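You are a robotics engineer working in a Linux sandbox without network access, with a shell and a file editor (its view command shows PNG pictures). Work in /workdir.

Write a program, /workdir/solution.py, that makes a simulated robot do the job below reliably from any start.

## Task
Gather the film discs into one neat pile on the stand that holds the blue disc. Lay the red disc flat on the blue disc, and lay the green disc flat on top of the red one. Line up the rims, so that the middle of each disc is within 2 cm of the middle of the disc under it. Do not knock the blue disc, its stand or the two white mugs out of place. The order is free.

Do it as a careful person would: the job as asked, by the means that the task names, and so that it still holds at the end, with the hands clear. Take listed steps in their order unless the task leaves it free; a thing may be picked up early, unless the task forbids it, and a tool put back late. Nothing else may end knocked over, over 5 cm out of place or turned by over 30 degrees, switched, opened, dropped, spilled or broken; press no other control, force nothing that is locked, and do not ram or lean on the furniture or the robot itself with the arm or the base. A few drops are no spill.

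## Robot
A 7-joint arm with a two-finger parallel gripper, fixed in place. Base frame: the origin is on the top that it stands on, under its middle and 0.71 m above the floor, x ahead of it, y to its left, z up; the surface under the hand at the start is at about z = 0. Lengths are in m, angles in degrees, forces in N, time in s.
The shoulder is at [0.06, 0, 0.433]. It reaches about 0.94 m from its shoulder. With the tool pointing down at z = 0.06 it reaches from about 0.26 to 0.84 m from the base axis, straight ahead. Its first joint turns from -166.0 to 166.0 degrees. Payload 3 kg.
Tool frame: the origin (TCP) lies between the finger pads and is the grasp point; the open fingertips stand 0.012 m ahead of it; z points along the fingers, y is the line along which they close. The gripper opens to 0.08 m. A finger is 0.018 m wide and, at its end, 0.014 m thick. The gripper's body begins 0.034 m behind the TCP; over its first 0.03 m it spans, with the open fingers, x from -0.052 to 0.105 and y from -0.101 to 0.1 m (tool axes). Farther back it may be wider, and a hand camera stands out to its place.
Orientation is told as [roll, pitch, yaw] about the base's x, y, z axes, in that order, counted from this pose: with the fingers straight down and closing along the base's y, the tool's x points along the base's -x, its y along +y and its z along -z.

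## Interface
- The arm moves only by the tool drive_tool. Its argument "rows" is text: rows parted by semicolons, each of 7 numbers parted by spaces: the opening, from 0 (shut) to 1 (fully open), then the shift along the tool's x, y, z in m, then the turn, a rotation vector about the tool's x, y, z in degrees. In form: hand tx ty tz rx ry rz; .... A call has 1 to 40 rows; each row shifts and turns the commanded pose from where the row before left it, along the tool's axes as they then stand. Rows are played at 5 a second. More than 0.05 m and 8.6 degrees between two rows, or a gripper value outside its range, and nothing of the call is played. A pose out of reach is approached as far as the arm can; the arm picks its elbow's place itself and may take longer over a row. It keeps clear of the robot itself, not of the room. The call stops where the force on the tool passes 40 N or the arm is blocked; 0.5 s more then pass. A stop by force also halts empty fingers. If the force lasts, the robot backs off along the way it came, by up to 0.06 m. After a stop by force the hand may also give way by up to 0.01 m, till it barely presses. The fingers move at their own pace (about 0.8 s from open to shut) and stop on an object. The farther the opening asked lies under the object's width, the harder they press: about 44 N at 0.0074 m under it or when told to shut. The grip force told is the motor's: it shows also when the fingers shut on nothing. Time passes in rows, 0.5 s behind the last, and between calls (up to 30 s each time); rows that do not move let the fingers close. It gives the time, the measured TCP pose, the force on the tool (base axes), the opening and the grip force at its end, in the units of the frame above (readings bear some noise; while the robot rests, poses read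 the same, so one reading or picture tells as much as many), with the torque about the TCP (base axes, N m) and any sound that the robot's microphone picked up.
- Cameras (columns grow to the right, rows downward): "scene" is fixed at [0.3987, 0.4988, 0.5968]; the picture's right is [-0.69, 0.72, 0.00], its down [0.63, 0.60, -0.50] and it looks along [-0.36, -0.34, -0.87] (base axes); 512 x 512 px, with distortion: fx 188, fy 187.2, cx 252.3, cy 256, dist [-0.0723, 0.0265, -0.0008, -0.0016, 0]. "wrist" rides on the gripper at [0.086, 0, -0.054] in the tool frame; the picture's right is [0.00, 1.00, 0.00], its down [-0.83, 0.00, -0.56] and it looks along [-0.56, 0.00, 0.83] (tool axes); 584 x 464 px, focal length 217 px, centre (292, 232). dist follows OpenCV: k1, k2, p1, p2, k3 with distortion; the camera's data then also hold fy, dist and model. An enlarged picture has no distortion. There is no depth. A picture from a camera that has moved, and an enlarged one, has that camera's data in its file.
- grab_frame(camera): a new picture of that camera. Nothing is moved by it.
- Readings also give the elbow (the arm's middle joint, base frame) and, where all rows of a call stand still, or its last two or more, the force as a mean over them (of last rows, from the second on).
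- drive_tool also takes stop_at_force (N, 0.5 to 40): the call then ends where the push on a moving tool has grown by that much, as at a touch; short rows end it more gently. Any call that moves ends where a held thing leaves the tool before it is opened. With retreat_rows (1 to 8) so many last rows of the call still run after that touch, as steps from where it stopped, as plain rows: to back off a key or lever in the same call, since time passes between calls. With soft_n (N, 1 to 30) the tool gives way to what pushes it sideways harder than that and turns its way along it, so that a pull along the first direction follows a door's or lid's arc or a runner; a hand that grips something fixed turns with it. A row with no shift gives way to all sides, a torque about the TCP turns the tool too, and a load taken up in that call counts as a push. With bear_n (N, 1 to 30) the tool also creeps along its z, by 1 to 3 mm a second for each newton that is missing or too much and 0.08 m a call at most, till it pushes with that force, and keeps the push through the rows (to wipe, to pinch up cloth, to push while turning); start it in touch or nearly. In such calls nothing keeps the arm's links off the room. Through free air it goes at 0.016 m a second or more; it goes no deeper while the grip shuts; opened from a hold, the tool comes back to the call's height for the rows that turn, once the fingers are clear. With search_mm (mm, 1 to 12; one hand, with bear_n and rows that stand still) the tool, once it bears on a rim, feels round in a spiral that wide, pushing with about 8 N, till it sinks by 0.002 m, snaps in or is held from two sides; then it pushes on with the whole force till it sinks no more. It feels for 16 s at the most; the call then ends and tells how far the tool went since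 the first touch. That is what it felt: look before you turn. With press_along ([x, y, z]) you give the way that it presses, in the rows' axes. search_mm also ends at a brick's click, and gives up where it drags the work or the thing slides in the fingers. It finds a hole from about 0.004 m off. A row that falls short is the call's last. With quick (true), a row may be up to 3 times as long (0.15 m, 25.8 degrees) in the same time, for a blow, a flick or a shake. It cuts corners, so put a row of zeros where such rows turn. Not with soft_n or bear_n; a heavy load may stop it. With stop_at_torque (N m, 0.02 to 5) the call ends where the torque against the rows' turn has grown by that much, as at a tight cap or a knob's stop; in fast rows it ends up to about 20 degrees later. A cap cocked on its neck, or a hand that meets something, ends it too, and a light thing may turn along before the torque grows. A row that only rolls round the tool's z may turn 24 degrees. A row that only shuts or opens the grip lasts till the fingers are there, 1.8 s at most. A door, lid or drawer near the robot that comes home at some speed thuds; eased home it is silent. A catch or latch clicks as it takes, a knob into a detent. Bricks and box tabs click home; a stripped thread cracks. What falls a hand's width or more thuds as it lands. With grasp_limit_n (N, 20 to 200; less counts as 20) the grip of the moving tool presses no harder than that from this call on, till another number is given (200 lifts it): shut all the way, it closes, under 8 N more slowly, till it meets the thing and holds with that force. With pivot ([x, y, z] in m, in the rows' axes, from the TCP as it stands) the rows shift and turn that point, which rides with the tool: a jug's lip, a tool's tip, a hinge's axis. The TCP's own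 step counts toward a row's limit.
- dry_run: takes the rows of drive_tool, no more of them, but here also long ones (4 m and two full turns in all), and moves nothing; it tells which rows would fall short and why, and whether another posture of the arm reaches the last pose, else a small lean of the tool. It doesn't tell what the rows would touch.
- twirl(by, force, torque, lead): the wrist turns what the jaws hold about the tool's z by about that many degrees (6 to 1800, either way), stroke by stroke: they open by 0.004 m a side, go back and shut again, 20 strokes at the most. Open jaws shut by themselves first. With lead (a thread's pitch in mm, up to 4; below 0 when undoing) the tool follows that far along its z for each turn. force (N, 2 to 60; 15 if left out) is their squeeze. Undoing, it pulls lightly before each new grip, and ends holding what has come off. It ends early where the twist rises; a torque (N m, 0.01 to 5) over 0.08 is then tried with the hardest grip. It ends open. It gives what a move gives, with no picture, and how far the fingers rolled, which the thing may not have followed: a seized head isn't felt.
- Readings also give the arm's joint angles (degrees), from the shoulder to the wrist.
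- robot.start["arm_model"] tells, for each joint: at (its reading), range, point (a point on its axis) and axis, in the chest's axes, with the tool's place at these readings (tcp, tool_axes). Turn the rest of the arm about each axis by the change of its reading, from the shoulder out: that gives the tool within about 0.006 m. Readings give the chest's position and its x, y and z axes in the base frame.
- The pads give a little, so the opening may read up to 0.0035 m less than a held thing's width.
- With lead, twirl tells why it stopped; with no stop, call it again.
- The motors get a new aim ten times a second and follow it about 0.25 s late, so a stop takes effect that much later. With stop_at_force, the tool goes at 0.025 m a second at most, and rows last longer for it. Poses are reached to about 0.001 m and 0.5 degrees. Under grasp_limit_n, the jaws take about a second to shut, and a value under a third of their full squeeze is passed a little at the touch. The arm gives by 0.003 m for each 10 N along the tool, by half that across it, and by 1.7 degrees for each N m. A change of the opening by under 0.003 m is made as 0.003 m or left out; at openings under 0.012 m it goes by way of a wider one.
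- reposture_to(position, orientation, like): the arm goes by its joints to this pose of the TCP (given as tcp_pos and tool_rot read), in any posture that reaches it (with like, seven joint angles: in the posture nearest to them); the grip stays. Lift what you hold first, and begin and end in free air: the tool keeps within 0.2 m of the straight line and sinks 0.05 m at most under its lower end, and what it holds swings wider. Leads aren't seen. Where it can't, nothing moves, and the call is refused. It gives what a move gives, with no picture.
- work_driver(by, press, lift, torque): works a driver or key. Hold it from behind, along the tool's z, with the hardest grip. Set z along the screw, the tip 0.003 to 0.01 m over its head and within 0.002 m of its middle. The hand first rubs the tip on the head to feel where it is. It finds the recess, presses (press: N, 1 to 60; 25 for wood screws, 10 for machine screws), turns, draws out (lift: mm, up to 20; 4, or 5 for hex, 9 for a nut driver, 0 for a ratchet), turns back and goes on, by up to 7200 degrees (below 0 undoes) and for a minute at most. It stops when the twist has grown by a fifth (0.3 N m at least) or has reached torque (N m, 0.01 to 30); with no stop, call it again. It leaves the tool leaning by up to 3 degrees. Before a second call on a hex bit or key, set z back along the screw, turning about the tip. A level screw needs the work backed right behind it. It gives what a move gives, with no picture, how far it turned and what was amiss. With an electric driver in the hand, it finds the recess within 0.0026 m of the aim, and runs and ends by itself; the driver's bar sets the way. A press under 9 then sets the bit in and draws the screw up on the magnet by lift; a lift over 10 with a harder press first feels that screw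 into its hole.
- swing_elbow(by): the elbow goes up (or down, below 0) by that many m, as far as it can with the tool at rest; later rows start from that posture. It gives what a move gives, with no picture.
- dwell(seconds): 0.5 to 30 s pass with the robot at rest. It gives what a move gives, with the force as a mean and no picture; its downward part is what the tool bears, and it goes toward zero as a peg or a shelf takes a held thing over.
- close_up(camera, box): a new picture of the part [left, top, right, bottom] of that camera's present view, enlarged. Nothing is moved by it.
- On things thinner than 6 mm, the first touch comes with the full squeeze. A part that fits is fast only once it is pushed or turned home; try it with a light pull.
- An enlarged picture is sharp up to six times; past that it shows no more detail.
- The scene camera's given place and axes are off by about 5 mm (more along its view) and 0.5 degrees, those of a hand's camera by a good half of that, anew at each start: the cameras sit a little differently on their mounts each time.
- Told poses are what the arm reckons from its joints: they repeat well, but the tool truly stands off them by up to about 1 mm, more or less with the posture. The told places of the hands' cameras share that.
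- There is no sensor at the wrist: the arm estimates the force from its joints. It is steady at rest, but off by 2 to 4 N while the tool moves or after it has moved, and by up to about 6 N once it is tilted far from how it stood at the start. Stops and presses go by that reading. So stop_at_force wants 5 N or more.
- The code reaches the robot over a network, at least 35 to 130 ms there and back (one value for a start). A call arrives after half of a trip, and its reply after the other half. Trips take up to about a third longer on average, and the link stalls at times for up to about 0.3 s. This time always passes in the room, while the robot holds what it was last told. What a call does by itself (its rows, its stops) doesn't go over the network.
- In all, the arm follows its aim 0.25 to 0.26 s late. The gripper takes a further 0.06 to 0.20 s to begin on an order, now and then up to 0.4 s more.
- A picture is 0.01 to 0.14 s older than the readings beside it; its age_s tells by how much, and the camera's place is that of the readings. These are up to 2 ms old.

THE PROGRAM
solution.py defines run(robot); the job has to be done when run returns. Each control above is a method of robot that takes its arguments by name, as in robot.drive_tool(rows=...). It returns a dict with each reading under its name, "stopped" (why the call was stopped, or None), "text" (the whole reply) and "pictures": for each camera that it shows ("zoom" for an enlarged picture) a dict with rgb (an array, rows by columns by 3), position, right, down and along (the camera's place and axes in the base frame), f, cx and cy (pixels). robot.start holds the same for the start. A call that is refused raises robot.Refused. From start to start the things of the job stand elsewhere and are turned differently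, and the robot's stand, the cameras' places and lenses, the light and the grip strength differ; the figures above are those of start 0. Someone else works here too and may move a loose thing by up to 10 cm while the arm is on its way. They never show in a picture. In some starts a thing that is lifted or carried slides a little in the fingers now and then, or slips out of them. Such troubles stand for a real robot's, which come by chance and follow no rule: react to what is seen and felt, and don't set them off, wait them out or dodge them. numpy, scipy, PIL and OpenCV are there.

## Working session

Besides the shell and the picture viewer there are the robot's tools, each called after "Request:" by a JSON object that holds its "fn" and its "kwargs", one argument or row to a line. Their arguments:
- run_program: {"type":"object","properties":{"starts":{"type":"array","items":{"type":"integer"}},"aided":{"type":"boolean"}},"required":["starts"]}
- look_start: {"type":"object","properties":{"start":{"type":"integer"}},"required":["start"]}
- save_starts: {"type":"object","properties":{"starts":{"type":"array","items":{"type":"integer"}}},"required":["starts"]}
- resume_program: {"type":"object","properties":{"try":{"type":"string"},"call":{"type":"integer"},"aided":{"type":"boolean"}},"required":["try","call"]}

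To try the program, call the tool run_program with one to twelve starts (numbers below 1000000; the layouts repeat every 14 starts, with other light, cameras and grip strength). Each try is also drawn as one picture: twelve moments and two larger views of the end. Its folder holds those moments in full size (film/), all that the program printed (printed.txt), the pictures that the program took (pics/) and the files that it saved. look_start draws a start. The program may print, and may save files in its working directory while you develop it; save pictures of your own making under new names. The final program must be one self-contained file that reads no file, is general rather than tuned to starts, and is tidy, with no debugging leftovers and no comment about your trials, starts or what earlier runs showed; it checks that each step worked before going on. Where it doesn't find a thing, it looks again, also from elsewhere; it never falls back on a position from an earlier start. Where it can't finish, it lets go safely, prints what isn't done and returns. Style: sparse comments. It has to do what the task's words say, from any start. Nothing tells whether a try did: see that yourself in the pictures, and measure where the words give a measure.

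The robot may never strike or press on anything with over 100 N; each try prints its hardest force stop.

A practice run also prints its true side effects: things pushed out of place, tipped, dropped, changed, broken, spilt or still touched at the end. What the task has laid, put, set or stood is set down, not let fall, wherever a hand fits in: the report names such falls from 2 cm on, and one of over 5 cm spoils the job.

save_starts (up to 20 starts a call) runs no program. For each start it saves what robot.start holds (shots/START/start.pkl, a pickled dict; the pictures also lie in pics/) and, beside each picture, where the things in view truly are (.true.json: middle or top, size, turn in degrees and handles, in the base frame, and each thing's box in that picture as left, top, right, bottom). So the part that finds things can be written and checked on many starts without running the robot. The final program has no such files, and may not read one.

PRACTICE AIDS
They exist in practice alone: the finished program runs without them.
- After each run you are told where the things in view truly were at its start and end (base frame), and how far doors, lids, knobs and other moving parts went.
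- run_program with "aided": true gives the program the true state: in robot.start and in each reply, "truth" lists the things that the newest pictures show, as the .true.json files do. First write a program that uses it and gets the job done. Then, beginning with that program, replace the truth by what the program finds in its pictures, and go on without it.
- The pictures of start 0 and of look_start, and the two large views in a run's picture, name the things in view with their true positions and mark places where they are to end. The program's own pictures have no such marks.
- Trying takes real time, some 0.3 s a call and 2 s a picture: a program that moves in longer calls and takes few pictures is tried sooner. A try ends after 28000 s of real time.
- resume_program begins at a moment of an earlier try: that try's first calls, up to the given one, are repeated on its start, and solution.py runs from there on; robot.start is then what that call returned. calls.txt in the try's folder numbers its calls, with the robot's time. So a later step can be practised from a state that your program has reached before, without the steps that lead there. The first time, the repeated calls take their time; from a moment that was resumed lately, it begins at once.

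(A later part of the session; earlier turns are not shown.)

```bash
cd /workdir && wc -l main.py && sed -n 1,330p main.py
```

```text
845 main.py
"""Takes the red and then the green film disc off their mugs and piles them on the blue disc.

A disc is pinched by its overhanging rim. Its far edge is set on the pile, and the lower finger
then lets the near edge down, so that the hole passes over the stand's spindle. A disc that has
fallen is lifted by its hole and rim and set back on its mug.
"""
from contextlib import suppress
from itertools import product

import cv2
import numpy as np
from scipy.ndimage import map_coordinates
from scipy.optimize import least_squares
from scipy.spatial.transform import Rotation
import pickle  # dbg
np.set_printoptions(precision=1, suppress=True, linewidth=200)  # dbg
LOG = open("log.txt", "w") if __name__ != "main" else None  # dbg
REC, FAULT = [], {}  # dbg
def log(*a): LOG and (LOG.write(" ".join(map(str, a)) + "\n"), LOG.flush())  # dbg

UP = np.array([0.0, 0.0, 1.0])
DISC_R, LABEL_R, HUB_R, HOLE_R, DISC_T = 0.06, 0.0585, 0.01875, 0.0075, 0.002
BARE = "bare"  # the face without a label
FULL_OPENING, PART_OPENING = 0.08, 0.06
PICK_DIP, LAY_DIP = 8, 29  # degrees by which the fingers point below the level
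GRASP_R = 0.051  # TCP to the disc's middle; any deeper and the lower finger meets the mug
LANDING = 0.053  # where the far edge is set down, from the pile's middle; beyond the rim it would slide off
FAR_EDGE = 0.058  # where it is pushed to, so that the hole meets the spindle
PAD_CORNER = np.array([-0.009, 0.0, -0.005])
HAND_BALLS = [(0, 0.065, -0.07, 0.042), (0, -0.065, -0.07, 0.042), (0, 0, -0.07, 0.052),
              (0.08, 0, -0.07, 0.045), (0, 0, -0.15, 0.055)]  # x, y, z in the tool frame, and radius


class Trouble(Exception):
    pass


def unit(v):
    return v / np.linalg.norm(v, axis=-1, keepdims=True)


def level(heading):
    return np.array([np.cos(np.radians(heading)), np.sin(np.radians(heading)), 0.0])


def heading_of(v):
    return np.degrees(np.arctan2(v[1], v[0]))


def bearing(point):
    return heading_of(point - [0.06, 0, 0])


def apart(a, b):
    return np.linalg.norm((a - b)[:2])


def tilt_of(normal):
    return np.degrees(np.arctan2(np.hypot(*normal[:2]), normal[2]))


# Pictures

class View:
    """A picture with its camera; mount is the camera's shift and turn in its own axes."""

    def __init__(self, picture, mount):
        self.rgb = np.asarray(picture["rgb"], np.float32)
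        self.size = np.array(self.rgb.shape[1::-1])
        self.told_pos = np.array(picture["position"], float)
        self.told_axes = np.array([picture["right"], picture["down"], picture["along"]], float).T
        self.f = picture["f"]
        self.K = np.array([[self.f, 0, picture["cx"] - 0.5],
                           [0, picture.get("fy", self.f), picture["cy"] - 0.5], [0, 0, 1]])
        self.dist = np.array(picture.get("dist", np.zeros(5)), float)
        self.correct(mount)

    def correct(self, mount):
        self.pos = self.told_pos + self.told_axes @ mount[:3]
        self.axes = self.told_axes @ Rotation.from_rotvec(mount[3:]).as_matrix()

    def local(self, points):
        return (points - self.pos) @ self.axes

    def project(self, points):
        q = self.local(points)
        flat = q[..., :2] / np.maximum(q[..., 2:], 1e-4)
        if self.dist.any():
            q = np.c_[np.clip(flat.reshape(-1, 2), -2, 2), np.ones(flat.size // 2)]
            return cv2.projectPoints(q, np.zeros(3), np.zeros(3), self.K, self.dist)[0].reshape(flat.shape)
        return flat * np.diag(self.K)[:2] + self.K[:2, 2]

    def rays(self, pixels):
        flat = cv2.undistortPoints(np.reshape(pixels, (-1, 1, 2)).astype(float), self.K, self.dist)[:, 0]
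        return unit(np.c_[flat, np.ones(len(flat))] @ self.axes.T)

    def inside(self, pixels, margin=0):
        return ((pixels >= margin) & (pixels <= self.size - 1 - margin)).all(-1)


def sample(image, pixels):
    return map_coordinates(image, [pixels[..., 1], pixels[..., 0]], order=1, mode="nearest")


def tint(rgb, colour):
    """How strongly each pixel has a face's colour, and the mask of those that clearly do."""
    rgb = cv2.GaussianBlur(rgb, (0, 0), 0.7)
    r, g, b = np.moveaxis(rgb, -1, 0)
    if colour == BARE:
        chroma = np.ptp(rgb, axis=-1)
        return 255 - chroma, (chroma < 6 + 0.15 * rgb.max(-1)).astype(np.float32)
    if colour == "red":
        strength, share = r - g - 2 * np.maximum(g - b, 0) - np.maximum(b - g, 0), 0.14
    elif colour == "green":
        strength, share = g - np.maximum(r, b), 0.06
    else:
        strength, share = b - np.maximum(r, g), 0.12
    return strength, (strength > 6 + share * rgb.max(-1)).astype(np.float32)


def ring(centre, normal, radius, angles):
    a = unit(np.cross([0.0, 1.0, 0.0], normal))
    b = np.cross(normal, a)
    return centre + np.reshape(radius, (-1, 1)) * (np.outer(np.cos(angles), a) + np.outer(np.sin(angles), b))


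def rough_discs(view, colour):
    """Middles of the level discs that blobs of this colour could be, the likeliest first."""
    mask = cv2.morphologyEx(tint(view.rgb, colour)[1], cv2.MORPH_CLOSE, np.ones((3, 3)))
    if colour == BARE:  # parts it from the stand's thin grey rim
        brush = cv2.getStructuringElement(cv2.MORPH_ELLIPSE, (int(0.03 * view.f) * 2 + 1,) * 2)
        mask = cv2.morphologyEx(mask.astype(np.uint8), cv2.MORPH_OPEN, brush).astype(np.float32)
    angles = np.linspace(0, 2 * np.pi, 36, endpoint=False)
    rng = np.random.default_rng(0)
    found = []
    for outline in cv2.findContours(mask.astype(np.uint8), cv2.RETR_EXTERNAL, cv2.CHAIN_APPROX_NONE)[0]:
        pixels = outline[view.inside(outline[:, 0], 1), 0]
        if len(pixels) < 20 or cv2.contourArea(outline) < 30:
            continue
        rays = view.rays(pixels[:: 1 + len(pixels) // 200])
        if rays[:, 2].max() > -0.05:
            continue
        flat = rays[:, :2] / -rays[:, 2:]
        slack = np.maximum(-1 / (view.f * rays[:, 2]), 0.012 * np.ptp(flat, axis=0).max())
        terms = np.c_[2 * flat, np.ones(len(flat))]
        best = np.zeros(len(flat), bool)
        for draw in range(62):
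            chosen = rng.choice(len(flat), 3, replace=False) if draw < 60 else best
            x = np.linalg.lstsq(terms[chosen], (flat[chosen] ** 2).sum(1), rcond=None)[0]
            radius = np.sqrt(max(x[2] + x[:2] @ x[:2], 1e-9))
            near = np.abs(np.linalg.norm(flat - x[:2], axis=1) - radius) < slack
            if near.sum() > best.sum():
                best = near
        centre = view.pos + np.r_[x[:2], -1.0] * LABEL_R / radius
        if -0.1 < centre[2] < 0.25 and 0.2 < np.hypot(*centre[:2]) < 1.15:
            within, beyond = (sample(mask, view.project(ring(centre, UP, k * LABEL_R, angles))).mean()
                              for k in (0.8, 1.3))
            found.append((best.mean() * within * (1 - beyond), centre))
    return [centre for score, centre in sorted(found, key=lambda item: -item[0]) if score > 0.2]


def twin(eye, centre, normal):
    """The other pose in which a disc shows the same outline."""
    inward = DISC_R * unit(np.cross(normal, np.cross(eye - centre, normal)))
    axis = unit(unit(centre + inward - eye) + unit(centre - inward - eye))
    flip = 2 * np.outer(axis, axis) - np.eye(3)
    return eye + flip @ (centre - eye), flip @ normal


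def fit_disc(view, colour, centre, expected, reach):
    """Fits the outer and inner edge of the upper face. Gives its middle and normal, or None."""
    strength, mask = tint(view.rgb, colour)
    angles = np.r_[np.arange(120) / 120, np.arange(40) / 40] * 2 * np.pi
    outer = np.arange(160) < 120
    radii = np.where(outer, DISC_R, HOLE_R) if colour == BARE else np.where(outer, LABEL_R, HUB_R)
    scale = view.f / np.linalg.norm(centre - view.pos)
    normal = expected

    def pose(x):
        return centre + x[:3], unit(normal + np.r_[x[3:], 0])

    def misses(x):
        return ((view.project(ring(*pose(x), radii[ok], angles[ok])) - edges[ok]) * across[ok]).sum(1)

    for share in (1, 1, 0.5, 0.25, 0):
        span = int(max(share * reach * scale, 4))
        points = view.project(ring(centre, normal, radii, angles))
        across = unit((view.project(ring(centre, normal, radii, angles + 0.01)) - points)[:, ::-1] * [1, -1])
        off_face = view.project(ring(centre, normal, radii + np.where(outer, 1e-3, -1e-3), angles)) - points
        across *= np.sign((across * off_face).sum(1))[:, None]
        steps = np.arange(-span - 3, span + 3.01, 0.5)
        grid = points[:, None] + steps[:, None] * across[:, None]
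        profile, coloured = np.maximum(sample(strength, grid), 0), sample(mask, grid) > 0.5
        if colour == BARE:
            shades = np.array([sample(channel, grid[~outer]) for channel in np.moveaxis(view.rgb, -1, 0)])
            profile[~outer] = -np.abs(shades - shades[..., :3].mean(-1, keepdims=True)).max(0)
            coloured[~outer] = profile[~outer] > 0.5 * profile[~outer].min(1, keepdims=True)
        drop = (profile[:, :-12] - profile[:, 12:]) * (coloured[:, :-12] & ~coloured[:, 12:])
        at = drop.argmax(1)
        window = np.take_along_axis(profile, at[:, None] + np.arange(13), 1)
        left = (window - window[:, -1:]) / np.maximum(window[:, :1] - window[:, -1:], 1e-3)
        edges = points + across * (steps[at] + 0.5 * np.clip(left, 0, 1).sum(1) - 0.25)[:, None]
        ok = (drop.max(1) > 6) & view.inside(edges, 4)
        if (ok & outer).sum() < 35:
            return None
        x = least_squares(lambda x: np.r_[misses(x), 10 * (pose(x)[1] - expected)], np.zeros(5), loss="cauchy",
                          f_scale=max(0.6, span / 8), x_scale=[1e-3] * 3 + [0.02] * 2).x
        close = np.abs(misses(x)) < max(1.0, 0.0004 * scale)
        centre, normal = max(pose(x), twin(view.pos, *pose(x)), key=lambda found: found[1] @ expected)
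    on_outer, on_inner = (close & outer[ok]).sum(), (close & ~outer[ok]).sum()
    fit_disc.info = int(on_outer), int(on_inner)  # dbg
    return (centre, normal) if on_outer >= 60 and (on_inner >= 14 or colour != BARE) else None


def calibrate(sightings):
    """The wrist camera's mount error that best explains level discs seen from several poses."""
    keys = sorted({sighting[0] for sighting in sightings})
    rows = [np.c_[np.diag([1 / 0.003] * 3 + [1 / 0.006] * 3), np.zeros((6, 3 * len(keys)))]]
    values = [np.zeros(6)]
    for key, position, axes, centre, normal in sightings:
        place = -np.kron([k == key for k in keys], np.eye(3))
        noise = 0.0025 * np.linalg.norm(centre)
        rows += [np.c_[axes, axes @ np.cross(centre, np.eye(3)), place] / noise,
                 np.c_[np.zeros((3, 3)), axes @ np.cross(normal, np.eye(3)), 0 * place][:2] / 0.006]
        values += [-(position + axes @ centre) / noise, -(axes @ normal)[:2] / 0.006]
    return np.linalg.lstsq(np.vstack(rows), np.concatenate(values), rcond=None)[0][:6]


def handle_headings(view, top):
    """The headings in which something pale, like the mug's handle, juts out under a disc."""
    rgb = cv2.GaussianBlur(view.rgb, (0, 0), 1.0) + 4
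    pale = rgb.min(-1) / rgb.max(-1)
    headings = np.arange(0, 360, 3)
    points = np.array([ring(top - depth * UP, UP, 0.072, np.radians(headings)) for depth in (0.03, 0.04, 0.05)])
    crossing = points + (view.pos - points) * (top[2] - points[..., 2:]) / (view.pos[2] - points[..., 2:])
    seen = (np.linalg.norm(crossing - top, axis=-1) > DISC_R + 0.002).all(0)
    paleness = sample(pale, view.project(points)).mean(0)
    peak = paleness - np.maximum(np.roll(paleness, 5), np.roll(paleness, -5))
    return headings[seen & (peak > 0.12)]


def bar_end(view, column, slack, rows):
    """The pixel where a disc's edge, an upright bar that runs along these rows, ends; and how clearly."""
    image = np.log(cv2.GaussianBlur(view.rgb, (0, 0), 0.8) + 8)
    half = int(round(DISC_T / 2 * view.f / 0.123))
    columns = int(column) + np.arange(-slack, slack + 1)

    def crisp(way, axis):
        short, long = (np.roll(image, -n, axis) - np.roll(image, n, axis) for n in (2 * way, 6 * way))
        return 1.5 * short - 0.5 * long

    tip = cv2.blur(crisp(rows[1] - rows[0], 0).mean(-1), (2 * half - 7, 1))[rows][:, columns]
    edges = cv2.dilate(np.abs(cv2.blur(crisp(1, 1), (1, 11))).max(-1), np.ones((1, 7)))[rows]
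    edges = np.minimum(edges / max(0.2, 2.5 * np.median(edges[:, columns])), 1)
    sides = (edges[:, columns - half] + edges[:, columns + half]) / 2
    score = 0.02 * np.cumsum(sides - 0.6, 0) + np.minimum(tip, 0.4)
    row, at = np.unravel_index(score.argmax(), score.shape)
    return np.array([columns[at], rows[row]]), score.max()


class Eyes:
    def __init__(self, robot, start_pose):
        self.robot = robot
        self.mounts = {"wrist": np.zeros(6), "scene": np.zeros(6)}
        first = View(robot.start["pictures"]["wrist"], self.mounts["wrist"])
        self.tool_in_camera = first.local(start_pose[0]), first.axes.T @ start_pose[1]
        self.sightings = []
        self.tops = {}
        self.faces = {colour: colour for colour in ("red", "green", "blue")}
        self.moves = dict.fromkeys(self.faces, 0)
        self.last_view = None

    def frame(self, camera):
        return View(self.robot.grab_frame(camera=camera)["pictures"][camera], self.mounts[camera])

    def zoom(self, camera, frame, middle, half):
        half = np.minimum(half * frame.size / frame.size.min(), (frame.size - 1) / 2)
        middle = np.clip(middle, half, frame.size - 1 - half)
        box = [int(v) for v in np.r_[middle - half, middle + half]]
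        reply = self.robot.close_up(camera=camera, box=box)
        REC.append(dict(pic=reply["pictures"]["zoom"], mount=self.mounts[camera], camera=camera, truth=reply.get("truth")))  # dbg
        self.truth = [(np.array(t["centre"]), t["tilt"]) for t in reply.get("truth") or [] if t["name"] == "film disc"]  # dbg
        return View(reply["pictures"]["zoom"], self.mounts[camera])

    def sight(self, colour, guess=None, normal=UP, camera="wrist"):
        """Measures a disc from where the camera is. Gives (middle of its top, normal), or None."""
        frame, face = self.frame(camera), self.faces[colour]
        for seed in ([] if guess is None else [guess]) + rough_discs(frame, face)[:3]:
            if frame.local(seed)[2] < 0.03 or not frame.inside(frame.project(seed)):
                continue
            rim = frame.project(ring(seed, normal, DISC_R, np.arange(24) * np.pi / 12))
            half = max(0.7 * np.ptp(rim, axis=0).max(), 40)
            view = self.zoom(camera, frame, (rim.min(0) + rim.max(0)) / 2, half)
            fit = fit_disc(view, face, seed, normal, 0.008)
            for centre in [] if fit else rough_discs(view, face)[:2]:
                fit = fit or fit_disc(view, face, centre, UP, 0.012)
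            REC[-1].update(colour=face, seed=seed, normal=normal, fit=fit)  # dbg
            if fit:
                return self.note(colour, camera, view, *fit)
        log("   not seen", face, camera)  # dbg
        return None

    def spot(self, colour, camera="wrist"):
        """Looks all over the picture for a disc; one that has been moved may lie either way up."""
        for face in (colour, BARE) if self.moves[colour] else (colour,):
            self.faces[colour] = face
            fit = self.sight(colour, camera=camera)
            if fit:
                return fit
        self.faces[colour] = colour
        return None

    def note(self, colour, camera, view, top, normal):
        if camera == "wrist":
            if colour in self.tops and np.linalg.norm(top - self.tops[colour]) > 0.016:
                self.moves[colour] += 1
            if tilt_of(normal) < 2 and self.faces[colour] != BARE:
                own_top, own_normal = view.local(top), normal @ view.axes
                key = colour, self.moves[colour]
                self.sightings.append((key, view.told_pos, view.told_axes, own_top, own_normal))
                self.mounts[camera] = calibrate(self.sightings)
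                view.correct(self.mounts[camera])
                top, normal = view.pos + view.axes @ own_top, view.axes @ own_normal
        self.tops[colour] = top
        self.last_view = view
        log("   saw", self.faces[colour], camera, top * 1000, "tilt %.1f" % tilt_of(normal), fit_disc.info, "mount", self.mounts[camera][:3] * 1000, *[("err", (top - c - 0.001 * UP) * 1000, t) for c, t in sorted(self.truth, key=lambda t: np.linalg.norm(t[0] - top))[:1]])  # dbg
        return top, normal

    def tool_pose(self, view):
        return view.told_pos + view.told_axes @ self.tool_in_camera[0], view.told_axes @ self.tool_in_camera[1]
```

```bash
cd /workdir && sed -n 330,760p main.py
```

```text
        return view.told_pos + view.told_axes @ self.tool_in_camera[0], view.told_axes @ self.tool_in_camera[1]

    def held(self, known):
        """The pinched disc's middle in the tool frame, from the two ends of its edge, and whether both showed."""
        frame = self.frame("wrist")
        position, axes = self.tool_pose(frame)
        spot = position + axes @ [0.058, 0, 0.065]
        view = self.zoom("wrist", frame, frame.project(spot), 48)
        end, score = bar_end(view, view.project(spot)[0], 24, np.arange(view.size[1] - 8, 8, -1))
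        log("   far", *end, "%.2f" % score)  # dbg
        REC[-1].update(kind="far", pose=(position, axes))  # dbg
        if score < 0.7:
            return known, False
        position, axes = self.tool_pose(view)
        eye, far = (view.pos - position) @ axes, view.rays(end)[0] @ axes
        base = eye + DISC_R * unit(np.cross(far, [0, 1, 0]))

        spot = position + axes @ (PAD_CORNER + [0, eye[1] + 0.123 * far[1], 0])
        view = self.zoom("wrist", frame, frame.project(spot), 48)
        column, pad_row = view.project(spot).astype(int)
        end, score = bar_end(view, column, 10, pad_row + np.arange(-10, 150))
        log("   near", end[0] - column, end[1] - pad_row, "%.2f" % score)  # dbg
        REC[-1].update(kind="near", pose=(position, axes))  # dbg
        near = view.rays(end)[0] @ self.tool_pose(view)[1]
        length = DISC_R / np.tan(np.arccos(near @ far) / 2)
        hidden = end[1] < pad_row + 14
        if hidden:
            # The near end is behind the pads, so the disc has slid straight out or swung sideways.
            # Too long a guess sets it down short, which can be put right.
            slid, swung = (known - base)[::2] / far[::2]
            slid = min(slid, (0.066 - base[2]) / far[2]) if slid < swung + 0.03 else swung
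            length = max(length, slid, swung)
        centre = base + length * far
        log("   held", centre * 1000, "known %.1f" % (known[0] * 1000), *[("true", (c - position) @ axes * 1000) for c, t in self.truth if t > 20])  # dbg
        return (centre, not hidden) if 0.045 < centre[2] < 0.072 else (known, False)


# Poses

def hand_axes(heading, dip, side):
    """Fingers along the heading and dipped; side is 1 for the camera on their left, -1 on their right."""
    cos, sin = np.cos(np.radians(dip)), np.sin(np.radians(dip))
    z, y = cos * level(heading) - sin * UP, side * (sin * level(heading) + cos * UP)
    return np.array([np.cross(y, z), y, z]).T


def leaning_axes(heading, lean):
    """Fingers down, their tips swung towards the heading, and the camera ahead of them."""
    z, y = np.sin(np.radians(lean)) * level(heading) - np.cos(np.radians(lean)) * UP, level(heading - 90)
    return np.array([np.cross(y, z), y, z]).T


def above(top):
    return top - 0.03 * level(bearing(top)) + 0.17 * UP, hand_axes(bearing(top) + 90, 90, 1)


def neutral(position):
    """Fingers down and the wrist in the middle of its range, from where it can turn to any heading."""
    return position, hand_axes(bearing(position) + 135, 90, 1)


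def moved(pose, offset):
    return pose[0] + offset, pose[1]


def pick_poses(top, heading, side):
    """Two poses to look from, the one before the rim, and the grasp."""
    ahead, axes = level(heading), hand_axes(heading, PICK_DIP, side)
    grasp = top + 0.057 * ahead - (0.057 + GRASP_R) * axes[:, 2], axes
    return [(top - 0.09 * ahead + 0.11 * UP, hand_axes(heading, 45, side)),
            (top - 0.10 * ahead + 0.07 * UP, axes), moved(grasp, -0.04 * ahead), grasp]


def lay_pose(pile, heading, side, held, gap):
    """Holds the disc's far edge that gap over the pile."""
    axes = hand_axes(heading, LAY_DIP, side)
    return pile + gap * UP + LANDING * level(heading) - axes @ (held + [0, 0, DISC_R]), axes


def hook_corner(side):
    return np.array([-0.009, -side * (PART_OPENING / 2 + 0.0065), 0.012])


def hook_pose(top, swing, side):
    """With the fingers part open, the corner of one is in the hole and the other is beside the rim."""
    axes = leaning_axes(bearing(top) + swing, 45)
    return top - DISC_T * UP - axes @ hook_corner(side), axes


def push_pose(top, way, lean, height):
    """The shut fingers touch a disc's rim from behind and reach down to that height."""
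    ahead, left = level(bearing(top)), level(bearing(top) + 90)
    axes = leaning_axes(bearing(top), lean)
    corner = 0.0095 * np.clip(4 * way @ ahead, -1, 1) * ahead + 0.013 * np.clip(4 * way @ left, -1, 1) * left
    tip = np.r_[top[:2], height + 0.009 * np.sin(np.radians(lean))] - DISC_R * way - corner
    return tip - 0.012 * axes[:, 2], axes


def crowding(pose, tops, wrist_radius=0.1):
    """By how much the hand lacks a good clearance from what stands at these discs' places."""
    balls = np.array(HAND_BALLS + [(0, 0, -0.25, wrist_radius)])
    centres = pose[0] + balls[:, :3] @ pose[1].T
    gap = 0.015
    for top in tops:
        beside = np.maximum(np.linalg.norm((centres - top)[:, :2], axis=1) - 0.065, 0)
        over = np.maximum(centres[:, 2] - top[2] - 0.005, 0)
        gap = min(gap, (np.hypot(beside, over) - balls[:, 3]).min())
    return 0.015 - gap


class Arm:
    def __init__(self, robot):
        self.robot = robot
        self.opening = 1.0
        self.holding = False
        self.squeeze = 0.0
        self.read(robot.start)

    def read(self, reply):
        turn = Rotation.from_euler("xyz", reply["tool_rot"], degrees=True).as_matrix()
        self.pose = np.array(reply["tcp_pos"], float), turn @ np.diag([-1.0, 1.0, -1.0])
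        force, parted = reply["grasp_force"], reply["grip_width"] > 0.00005
        # A disc can sink wholly into the pads, but the squeeze then stays higher than on nothing.
        self.holding = force > 8 and (parted or self.holding and force > 0.89 * self.squeeze)
        if parted:
            self.squeeze = force

    def rows(self, poses, step, turn):
        rows = []
        position, axes = self.pose
        for goal, goal_axes in poses:
            spin = Rotation.from_matrix(axes.T @ goal_axes).as_rotvec()
            count = int(max(np.linalg.norm(goal - position) / step, np.degrees(np.linalg.norm(spin)) / turn)) + 1
            for _ in range(count):
                row = np.r_[self.opening, (goal - position) @ axes / count, np.degrees(spin) / count]
                rows.append(" ".join(f"{value:.5f}" for value in row))
                axes = axes @ Rotation.from_rotvec(spin / count).as_matrix()
            position, axes = goal, goal_axes
        return rows

    def play(self, rows, **options):
        for first in range(0, len(rows), 40):
            reply = self.robot.drive_tool(rows="; ".join(rows[first:first + 40]), **options)
            self.read(reply)
            if reply["stopped"] or "reach" in reply["text"] or "sound" in reply["text"] or "heard" in reply["text"]: log("!!", reply["text"].replace("\n", " | "))  # dbg
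            self.reply = reply  # dbg
            if reply["stopped"]:
                raise Trouble(f"the arm was stopped ({reply['stopped']})")

    def move(self, *poses, step=0.04, exact=True, **options):
        self.play(self.rows(poses, step, 7), **options)
        if exact and np.linalg.norm(self.pose[0] - poses[-1][0]) > 0.004:
            raise Trouble("a pose was out of reach")

    def shift(self, offset, step=0.002, **options):
        self.move(moved(self.pose, offset), step=step, **options)

    def grip(self, width, **options):
        self.opening = width / FULL_OPENING
        self.play([f"{self.opening:.4f} 0 0 0 0 0 0"] * (1 if width else 3), **options)

    def reaches(self, poses):
        return "short" not in self.robot.dry_run(rows="; ".join(self.rows(poses, 0.3, 45)))["text"]


# The job

class Job:
    def __init__(self, robot):
        self.arm = Arm(robot)
        self.eyes = Eyes(robot, self.arm.pose)
        self.mugs = {}
        self.pile = None
        self.off_spindle = np.zeros(3)
        self.tried = []
        self.way_back = None

    def probe(self, tag, heading=None):  # dbg
        return  # dbg
        self.ph = heading if heading is not None else self.ph  # dbg
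        ts = self.arm.robot.grab_frame(camera="scene")["truth"]  # dbg
        st = [np.array(t["centre"]) for t in ts if "stand" in t["name"]] or [self.spindle()]  # dbg
        ds = sorted([(np.array(t["centre"]), t["tilt"]) for t in ts if t["name"] == "film disc" and apart(np.array(t["centre"]), self.pile) < 0.05], key=lambda d: -d[0][2])  # dbg
        if ds: log("   probe %s %.0f/%.0f/%d" % (tag, (ds[0][0] - st[0]) @ level(self.ph) * 1000 + 60 * np.cos(np.radians(ds[0][1])), (ds[0][0] - st[0]) @ level(self.ph + 90) * 1000, ds[0][1]))  # dbg
    def spindle(self):
        return self.pile - self.off_spindle

    def rise(self):
        """Goes up and points the fingers down."""
        position, axes = self.arm.pose
        back = (position - 0.02 * axes[:, 2])[:2]
        self.arm.move((np.r_[back, max(position[2], 0.24)], axes), neutral(np.r_[back, 0.27]), exact=False)

    def find(self, colour):
        """Looks for a disc from here, with the scene camera, and then from other places."""
        fit = self.eyes.spot(colour) or self.eyes.spot(colour, "scene")
        for heading, radius in ((50, 0.5), (85, 0.5), (85, 0.7), (50, 0.7), (15, 0.7), (15, 0.45), (-30, 0.5)):
            if fit is None:
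                self.arm.move(above(radius * level(heading) + 0.18 * UP), exact=False)
                fit = self.eyes.spot(colour)
        if fit is None:
            raise Trouble(f"the {colour} disc was not found")
        return fit[0]

    def inspect(self, colour):
        """Measures a disc from above."""
        top = self.eyes.tops[colour]
        for _ in range(4):
            self.arm.move(above(np.r_[top[:2], max(top[2], 0.06)]), exact=False)
            fit = self.eyes.sight(colour, top)
            if fit and apart(fit[0], top) < 0.04:
                return fit
            top = fit[0] if fit else self.find(colour)
        raise Trouble(f"the {colour} disc could not be measured")

    def lay_path(self, heading, side):
        pose = lay_pose(self.pile, heading, side, np.array([0, 0, GRASP_R]), 0)
        back = moved(pose, -0.04 * level(heading) - 0.01 * UP)
        return [moved(pose, 0.13 * UP), pose, back, moved(back, 0.15 * UP)]

    def lay_options(self, side):
        """(cost, heading) of the ways to come at the pile, the best first."""
        headings = [(swing, bearing(self.pile) + side * swing) for swing in range(15, 76, 10)]
        return sorted((crowding(self.lay_path(heading, side)[2], self.mugs.values()) + 0.0003 * abs(swing - 44),
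                       heading) for swing, heading in headings)

    def plan(self, colour, top):
        """(heading, side) for taking and for laying that keep clear and are in reach, and poses between."""
        handles = handle_headings(self.eyes.last_view, top)
        others = [self.pile] + [place for name, place in self.mugs.items() if name != colour]
        turn = -1 if self.eyes.faces[colour] == BARE else 1
        options = []
        for side in (-1, 1):
            lays = self.lay_options(turn * side)[:3]
            for swing in range(35, 76, 10):
                heading = bearing(top) + side * swing
                cost = crowding(pick_poses(top, heading, side)[2], others) + 0.0003 * abs(swing - 49)
                cost += 0.02 * (turn * side > 0) + 0.015 * self.tried.count((colour, side, swing))
                cost += any(level(handle) @ level(heading) < -0.8 for handle in handles)
                options += [(cost + more, side, swing, lay) for more, lay in lays]
        between = [neutral(np.r_[(top + self.pile)[:2] / 2, 0.26])] if turn < 0 else []
        for cost, side, swing, lay in sorted(options):
            heading = bearing(top) + side * swing
            poses = pick_poses(top, heading, side)
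            log("   option %.3f" % cost, side, "%.0f %.0f" % (heading - bearing(top), lay - bearing(self.pile)), handles)  # dbg
            if self.arm.reaches(poses + [moved(poses[-1], 0.11 * UP)] + between + self.lay_path(lay, turn * side)):
                self.tried.append((colour, side, swing))
                return (heading, side), (lay, turn * side), between
        raise Trouble(f"the {colour} disc is out of reach")

    def confirm(self, colour, top, tolerance, normal=UP):
        fit = self.eyes.sight(colour, top, normal)
        if fit is None or np.linalg.norm(fit[0] - top) > tolerance:
            raise Trouble(f"the {colour} disc was no longer in its place")
        return fit[0]

    def take(self, colour, top, heading, side):
        """Pinches the disc and lifts it. Gives its middle in the tool frame."""
        arm = self.arm
        arm.opening = PART_OPENING / FULL_OPENING
        for stage, step, tolerance in ((0, 0.04, 0.02), (1, 0.04, 0.02), (2, 0.04, None), (3, 0.015, 0.005)):
            grasp = pick_poses(top, heading, side)[stage]
            arm.move(grasp, step=step)
            if tolerance and self.eyes.faces[colour] != BARE:  # the bare face is a mirror from the side
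                top = self.confirm(colour, top, tolerance)
        self.mugs[colour], self.way_back = top, (grasp, 0.11)
        arm.grip(0)
        self.eyes.moves[colour] += 1
        if not arm.holding:
            raise Trouble(f"the fingers missed the {colour} disc")
        position, axes = arm.pose
        arm.shift(0.11 * UP, step=0.02)
        return np.array([(top - position) @ axes[:, 0], 0, GRASP_R + 0.002])

    def sight_pile(self, under):
        """Measures the pile with a disc in the hand, from elsewhere too if need be."""
        start = self.arm.pose
        for offset in ([0, 0, 0], [0, 0, 0.08], [-0.08, 0, 0.12], [0, -0.08, 0.12]):
            if any(offset):
                self.arm.move(moved(start, offset), exact=False)
            fit = self.eyes.sight(under, self.pile)
            if fit and tilt_of(fit[1]) < 3:
                self.pile = fit[0]
                return
        raise Trouble(f"the {under} disc was not found lying on the stand")

    def aim(self, under, heading, side, known):
        """Brings the disc's far edge down to just over the pile. Gives the heading and the disc's middle."""
        arm, held, stage = self.arm, known, 0
        for _ in range(12):
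            gap, step = ((0.13, 0.04), (0.025, 0.02), (0.008, 0.005))[stage]
            pile, last = self.pile, held
            arm.move(lay_pose(pile, heading, side, held, gap), step=step)
            if not arm.holding:
                raise Trouble("the disc slipped out of the fingers")
            if stage < 2:
                self.sight_pile(under)
            if apart(self.pile, pile) > 0.03:
                ways = (way for _, way in self.lay_options(side) if arm.reaches(self.lay_path(way, side)))
                heading, stage = next(ways, heading), 0
                continue
            if stage > 0:
                held, sure = self.eyes.held(known)
                known = held if sure else known
            if stage == 2 and np.linalg.norm(held - last) < 0.002:
                held = held + FAULT.get("held", 0)  # dbg
                arm.move(lay_pose(pile, heading, side, held, 0.003), step=step)
                return heading, held
            stage = min(stage + 1, 2)
        raise Trouble("the disc could not be lined up with the pile")

    def lower(self, colour, heading, held):
        """Lets the near edge down on the lower finger and draws the finger out. Gives the disc's offset."""
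        arm, spindle, ahead, left = self.arm, self.spindle(), level(heading), level(heading + 90)
        self.probe("held", heading)  # dbg
        arm.grip(0.016)
        self.probe("loose")  # dbg
        arm.shift(-max(0.057 - held[2], 0) * arm.pose[1][:, 2])
        self.probe("back")  # dbg
        for width, tilt, edge in ((0.06, np.radians(16), LANDING), (0.08, np.radians(11), FAR_EDGE)):
            arm.grip(width)
            self.probe("open")  # dbg
            guess = spindle + (edge - DISC_R * np.cos(tilt)) * ahead + (DISC_R * np.sin(tilt) + DISC_T) * UP
            fit = self.eyes.sight(colour, guess, np.sin(tilt) * ahead + np.cos(tilt) * UP)
            if fit and fit[1] @ ahead > 0.1:
                middle = fit[0] - DISC_T / 2 * fit[1] - spindle
                short, aside = FAR_EDGE - middle @ ahead - DISC_R * fit[1][2], middle @ left
                log("   short %.1f lateral %.1f tilt %.1f" % (short * 1000, aside * 1000, tilt_of(fit[1])))  # dbg
                push = np.clip(short, 0, 0.014) * ahead - np.clip(1.6 * aside, -0.008, 0.008) * left
                push *= FAULT.get("push", 1)  # dbg
                if np.linalg.norm(push) > 0.002:
                    arm.shift(push)
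                    self.probe("push")  # dbg
        drop = arm.pose[0][2] - self.eyes.tops["blue"][2] - 0.0485  # any lower and the hand meets the table
        arm.shift(-0.003 * UP)
        arm.shift(-max(drop - 0.003, 0) * (UP + 0.5 * ahead))
        self.probe("down")  # dbg
        arm.shift(-0.02 * ahead)
        self.probe("out")  # dbg
        self.eyes.tops[colour] = spindle + DISC_T * UP
        fit = self.eyes.sight(colour, spindle + DISC_T * UP)
        threaded = fit and tilt_of(fit[1]) < 2 and apart(fit[0], spindle) < 0.004
        return (fit[0] - spindle) * [1, 1, 0] if threaded else np.zeros(3)

    def push(self, top, ways, distance, height):
        """Pushes a disc by its rim, the first of these ways that is in reach."""
        arm = self.arm
        for way, lean in product(ways, (0, 12, 24, 34)):
            touch = push_pose(top, way, lean, height)
            start, end = moved(touch, -0.008 * way), moved(touch, distance * way)
            way_in = [neutral(arm.pose[0]), moved(start, 0.12 * UP), moved(start, 0.02 * UP)]
            if arm.reaches([moved(pose, 0.015 * level(bearing(top))) for pose in way_in + [start, end]]):
                break
        else:
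            raise Trouble("the disc has fallen out of reach")
        log("   nudge lean %.0f" % lean, "way %.0f" % (heading_of(way) - bearing(top)), "%.0f" % (distance * 1000))  # dbg
        arm.opening = 0
        arm.move(*way_in)
        with suppress(Trouble):
            arm.move(start, step=0.005, stop_at_force=12)
            arm.move(end, step=min(distance / 8, 0.005), stop_at_force=12)
        back = moved(arm.pose, 0.003 * UP - 0.008 * way)
        arm.move(back, moved(back, 0.14 * UP), exact=False)
        arm.grip(FULL_OPENING)

    def nudge(self, top, normal):
        """Pushes a disc that rests on the spindle's tip, so that it drops over the spindle."""
        spindle = self.spindle()
        way = unit((spindle - top - 0.02 * normal) * [1, 1, 0])
        self.push(top, [way], max(apart(top, spindle), 0.005), spindle[2] - 0.007)

    def hook_options(self, top):
        """(cost, swing, side) of the ways to hook a disc at this place, the best first."""
        things = [self.pile, *self.mugs.values()]
        options = []
        for side, swing in product((-1, 1), range(0, -91, -30)):
            pose = hook_pose(top, swing, side)
            room = min(apart(pose[0] + side * 0.04 * pose[1][:, 1], thing) for thing in things)
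            options.append((crowding(pose, things, 0.155) + max(0.1 - room, 0) + 0.00005 * abs(swing + 25), swing, side))
        return sorted(options)

    def make_room(self, top, normal):
        """Pushes a fallen disc towards open table."""
        options = []
        for way in map(level, range(0, 360, 15)):
            end, hand = top + 0.09 * way, push_pose(top, way, 0, 0)
            gaps = [apart(top + share * way, thing) - min(0.13, apart(top, thing))
                    for share in (0.02, 0.05, 0.09) for thing in (self.pile, *self.mugs.values())]
            crowded = max(crowding(moved(hand, share * way), self.mugs.values()) for share in (0, 0.09))
            if min(gaps) > -0.001 and apart(hand[0], self.pile) > 0.09 and crowded < 0.01:
                cost = self.hook_options(end)[0][0] + 0.1 * max(0.18 - apart(end, self.pile), 0)
                options.append((cost + 0.15 * abs(np.hypot(*end[:2]) - 0.55), heading_of(way)))
        lowest = top[2] - DISC_T - DISC_R * np.hypot(*normal[:2])
        self.push(top, [level(heading) for _, heading in sorted(options)], 0.09, lowest + 0.0005)

    def feel_for_hole(self, pose, side):
        """Dabs the finger across the hole, which is hardly wider, till it sinks in."""
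        arm, highest = self.arm, -np.inf
        for aside in (0.003, 0, -0.0007, 0.0007, -0.0014, 0.0014, -0.0021, 0.0021, 0):
            spot = moved(pose, aside * pose[1][:, 1])
            arm.move(moved(spot, 0.008 * UP), step=0.005, exact=False)
            arm.move(moved(spot, -0.0015 * UP), step=0.002, exact=False)
            height = (arm.pose[0] + arm.pose[1] @ hook_corner(side))[2]
            log("   depth %.1f:%.1f/%.0f" % ((arm.pose[0] + arm.pose[1] @ hook_corner(side) - pose[0] - pose[1] @ hook_corner(side)) @ pose[1][:, 1] * 1000, height * 1000, arm.reply["force"][2]))  # dbg
            if height < highest - 0.0008:
                return
            highest = max(highest, height)

    def fetch(self, colour, top, swing, side):
        """Lifts a disc off the table by its hole and rim and sets it back on its mug."""
        arm, pose = self.arm, hook_pose(top, swing, side)
        arm.opening = PART_OPENING / FULL_OPENING
        arm.move(neutral(arm.pose[0]), moved(pose, 0.14 * UP), exact=False)
        arm.move(moved(pose, 0.04 * UP), step=0.02)
        fit = self.eyes.sight(colour, top)  # the fingers may hide too much of it
        if fit and apart(fit[0], top) > 0.01:
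            raise Trouble(f"the {colour} disc was no longer in its place")
        pose = hook_pose(fit[0] if fit else top, swing, side)
        self.eyes.moves[colour] += 1
        arm.move(moved(pose, 0.008 * UP), step=0.005, stop_at_force=10)
        self.feel_for_hole(pose, side)
        self.way_back = hook_pose(self.mugs[colour], -25, side), 0.025
        arm.grip(0.044, grasp_limit_n=20)
        log("   hooked", arm.reply["grip_width"], arm.reply["grasp_force"])  # dbg
        if not arm.holding:
            raise Trouble(f"the finger missed the hole of the {colour} disc")
        arm.shift(0.02 * UP, step=0.004, exact=False)
        self.let_go()

    def recover(self, colour, top, normal):
        """Fetches a fallen disc if it lies flat with room around it; if not, makes room."""
```

```bash
cd /workdir && sed -n 758,850p main.py; echo ------; cat fault.py; echo ------; cat drop.py; cat sm.py
```

```text
    def recover(self, colour, top, normal):
        """Fetches a fallen disc if it lies flat with room around it; if not, makes room."""
        for cost, swing, side in self.hook_options(top):
            pose = hook_pose(top, swing, side)
            way_in = [neutral(self.arm.pose[0]), moved(pose, 0.14 * UP), pose]
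            log("   option %.3f hook" % cost, side, swing)  # dbg
            if cost < 0.008 and tilt_of(normal) < 3 and self.arm.reaches(
                    [moved(pose, 0.02 * level(bearing(top))) for pose in way_in]):
                return self.fetch(colour, top, swing, side)
        self.make_room(top, normal)

    def let_go(self):
        """Sets a disc that is held back on its mug, opens the hand and backs off."""
        arm = self.arm
        if arm.holding:
            pose, clearance = self.way_back
            over = moved(pose, clearance * UP)
            with suppress(Trouble):
                arm.move(moved(arm.pose, max(over[0][2] - arm.pose[0][2], 0) * UP), over, step=0.015, exact=False)
        if arm.holding:
            with suppress(Trouble):
                arm.move(moved(pose, 0.001 * UP), step=0.005, stop_at_force=10)
        if arm.opening * FULL_OPENING < PART_OPENING:
            arm.grip(PART_OPENING, grasp_limit_n=200)
        if arm.pose[0][2] < 0.16:
            arm.shift(-0.03 * arm.pose[1][:, 2], step=0.01, exact=False)

    def transfer(self, colour, under, top):
        """Brings a disc from its mug to the pile, label up. Gives its offset from the spindle."""
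        pick, (heading, side), between = self.plan(colour, top)
        held = self.take(colour, top, *pick)
        if between:
            self.arm.move(*between)
            self.eyes.faces[colour] = colour
            self.way_back = pick_poses(top, 2 * bearing(top) - pick[0], side)[-1], 0.11
        return self.lower(colour, *self.aim(under, heading, side, held))

    def pile_up(self, colour, under):
        """Looks where the disc is and does what that calls for, till it lies flat on the pile."""
        offset, why = np.zeros(3), "it does not lie flat on the pile"
        for steps_left in range(14, -1, -1):
            top, normal = self.inspect(colour)
            height = top[2] - self.pile[2] - DISC_T
            log("inspect", colour, "height %.1f tilt %.1f apart %.1f" % (height * 1000, tilt_of(normal), apart(top, self.pile) * 1000), self.eyes.faces[colour], self.arm.reply["clock"])  # dbg
            if apart(top, self.pile) < 0.012 and tilt_of(normal) < 2.5 and abs(height) < 0.004:
                self.pile, self.off_spindle = top, offset
                return
            if not steps_left:
                break
            try:
                if tilt_of(normal) < 5 and height > 0.04:
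                    offset = self.transfer(colour, under, top)
                elif apart(top, self.pile) < 0.055:
                    self.nudge(top, normal)
                else:
                    self.recover(colour, top, normal)
            except Trouble as trouble:
                why = trouble
                log("TROUBLE", why)  # dbg
                self.let_go()
            self.rise()
        raise Trouble(why)

    def survey(self):
        self.mugs = {colour: self.find(colour) for colour in ("red", "green")}
        self.find("blue")
        self.pile = self.inspect("blue")[0]


def run(robot):
    job = Job(robot)
    to_do = [("red", "blue"), ("green", "red")]
    try:
        job.survey()
        while to_do:
            job.pile_up(*to_do[0])
            to_do.pop(0)
        print("The red and the green disc lie flat on the blue one.")
    except (Trouble, robot.Refused) as trouble:
        print("Not done:", " and ".join(f"the {a} disc on the {b} one" for a, b in to_do), f"({trouble}).")
        for step in (job.let_go, job.rise):
            try:
                step()
            except (Trouble, robot.Refused) as trouble:
                print(f"While letting go: {trouble}.")
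    finally:  # dbg
        pickle.dump([dict(r, pic=dict(r["pic"], rgb=cv2.imencode(".jpg", r["pic"]["rgb"][..., ::-1], [1, 97, cv2.IMWRITE_JPEG_SAMPLING_FACTOR, cv2.IMWRITE_JPEG_SAMPLING_FACTOR_444])[1])) for r in REC], open("rec.pkl", "wb"))  # dbg
------

_pile_up, _lower = Job.pile_up, Job.lower
def pile_up(self, colour, under):
    k = int(self.arm.robot.start["pictures"]["wrist"]["rgb"].sum()) + (colour == "green") * 5
    FAULT.update(push=0, held=np.array([[0, 0, -16], [0, 0, -22], [0, 0, -30], [0, 0, 4], [0, 0, 14], [9, 0, -6], [-9, 0, -6], [18, 0, -6], [-18, 0, -6], [12, 0, 8], [-12, 0, -16]][k % 11]) * 1e-3)
    log("FAULT", FAULT["held"] * 1000)
    _pile_up(self, colour, under)
def lower(self, *a):
    try:
        return _lower(self, *a)
    finally:
        FAULT.update(push=1, held=0)
Job.pile_up, Job.lower = pile_up, lower
------

_play, _take = Arm.play, Job.take
DROP = {}
def take(self, colour, *a):
    held = _take(self, colour, *a)
    rng = np.random.default_rng(int(self.arm.robot.start["tcp_pos"][2] * 1e4) + int(self.arm.robot.start["pictures"]["wrist"]["rgb"].sum()))
    if not DROP and colour == ("red", "green")[rng.integers(2)]:
        DROP.update(at=rng.uniform(0.0, 1.0))
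    return held
def play(self, rows, **options):
    if DROP.get("at") is not None:
        k = int(DROP["at"] * len(rows))
        DROP["at"] = None
        log("FAULT drop at row", k, "of", len(rows))
        rows = rows[:k] + ["0.16 " + r.split(" ", 1)[1] for r in rows[k:k + 3]]
        try:
            _play(self, rows, **options)
        except Trouble:
            pass
        self.grip(0)
        raise Trouble("dropped")
    _play(self, rows, **options)
Arm.play, Job.take = play, take
import sys,glob,re
for d in sorted(glob.glob('runs/%s_start*'%sys.argv[1]),key=lambda d:int(d.split('start')[1])):
    L=open(d+'/log.txt').read().split('\n'); o=[]
    for i,l in enumerate(L):
        l=l.strip()
        if l.startswith('option') and not L[i+1].strip().startswith('option'): o.append('\n   opt '+' '.join(l.split()[1:]))
        elif l.startswith('held') and len(sys.argv)>2: o.append('h'+re.sub(r"\('true', array|[(),]| +(?= )",'',l[4:]))
        elif l.startswith(('hover','depth','hooked')): o.append(re.sub(' +',' ',l).replace('depth ','d'))
        elif l.startswith('saw bare'): o.append('B')
        elif l.startswith('near') and int(l.split()[2])<14: o.append('HID'+l.split()[2])
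        elif l.startswith('far') and float(l.split()[-1])<1.4: o.append('FAR'+l.split()[-1])
        elif l.startswith('probe'): o.append(l[6:].replace(' ',':'))
        elif l.startswith('short'): o.append('s%s/%s/%s'%tuple(l.split()[1:6:2]))
        elif l.startswith('!!'): o.append('!!'+' | '.join(x for x in l.split(' | ') if re.match('!! clock|tcp_pos|heard|stopped|out of',x))[2:130])
        elif l.startswith(('TROUBLE','FAULT','nudge','TABLE')): o.append(l[:60])
        elif l.startswith('not seen') and i>6: o.append('-'+l.split()[2][0]+l.split()[3][0])
        elif l.startswith('inspect') and float(l.split()[3])<60: o.append('=> '+' '.join(l.split()[3:8:2]))
    print(d.split('/')[1],' '.join(o))
```

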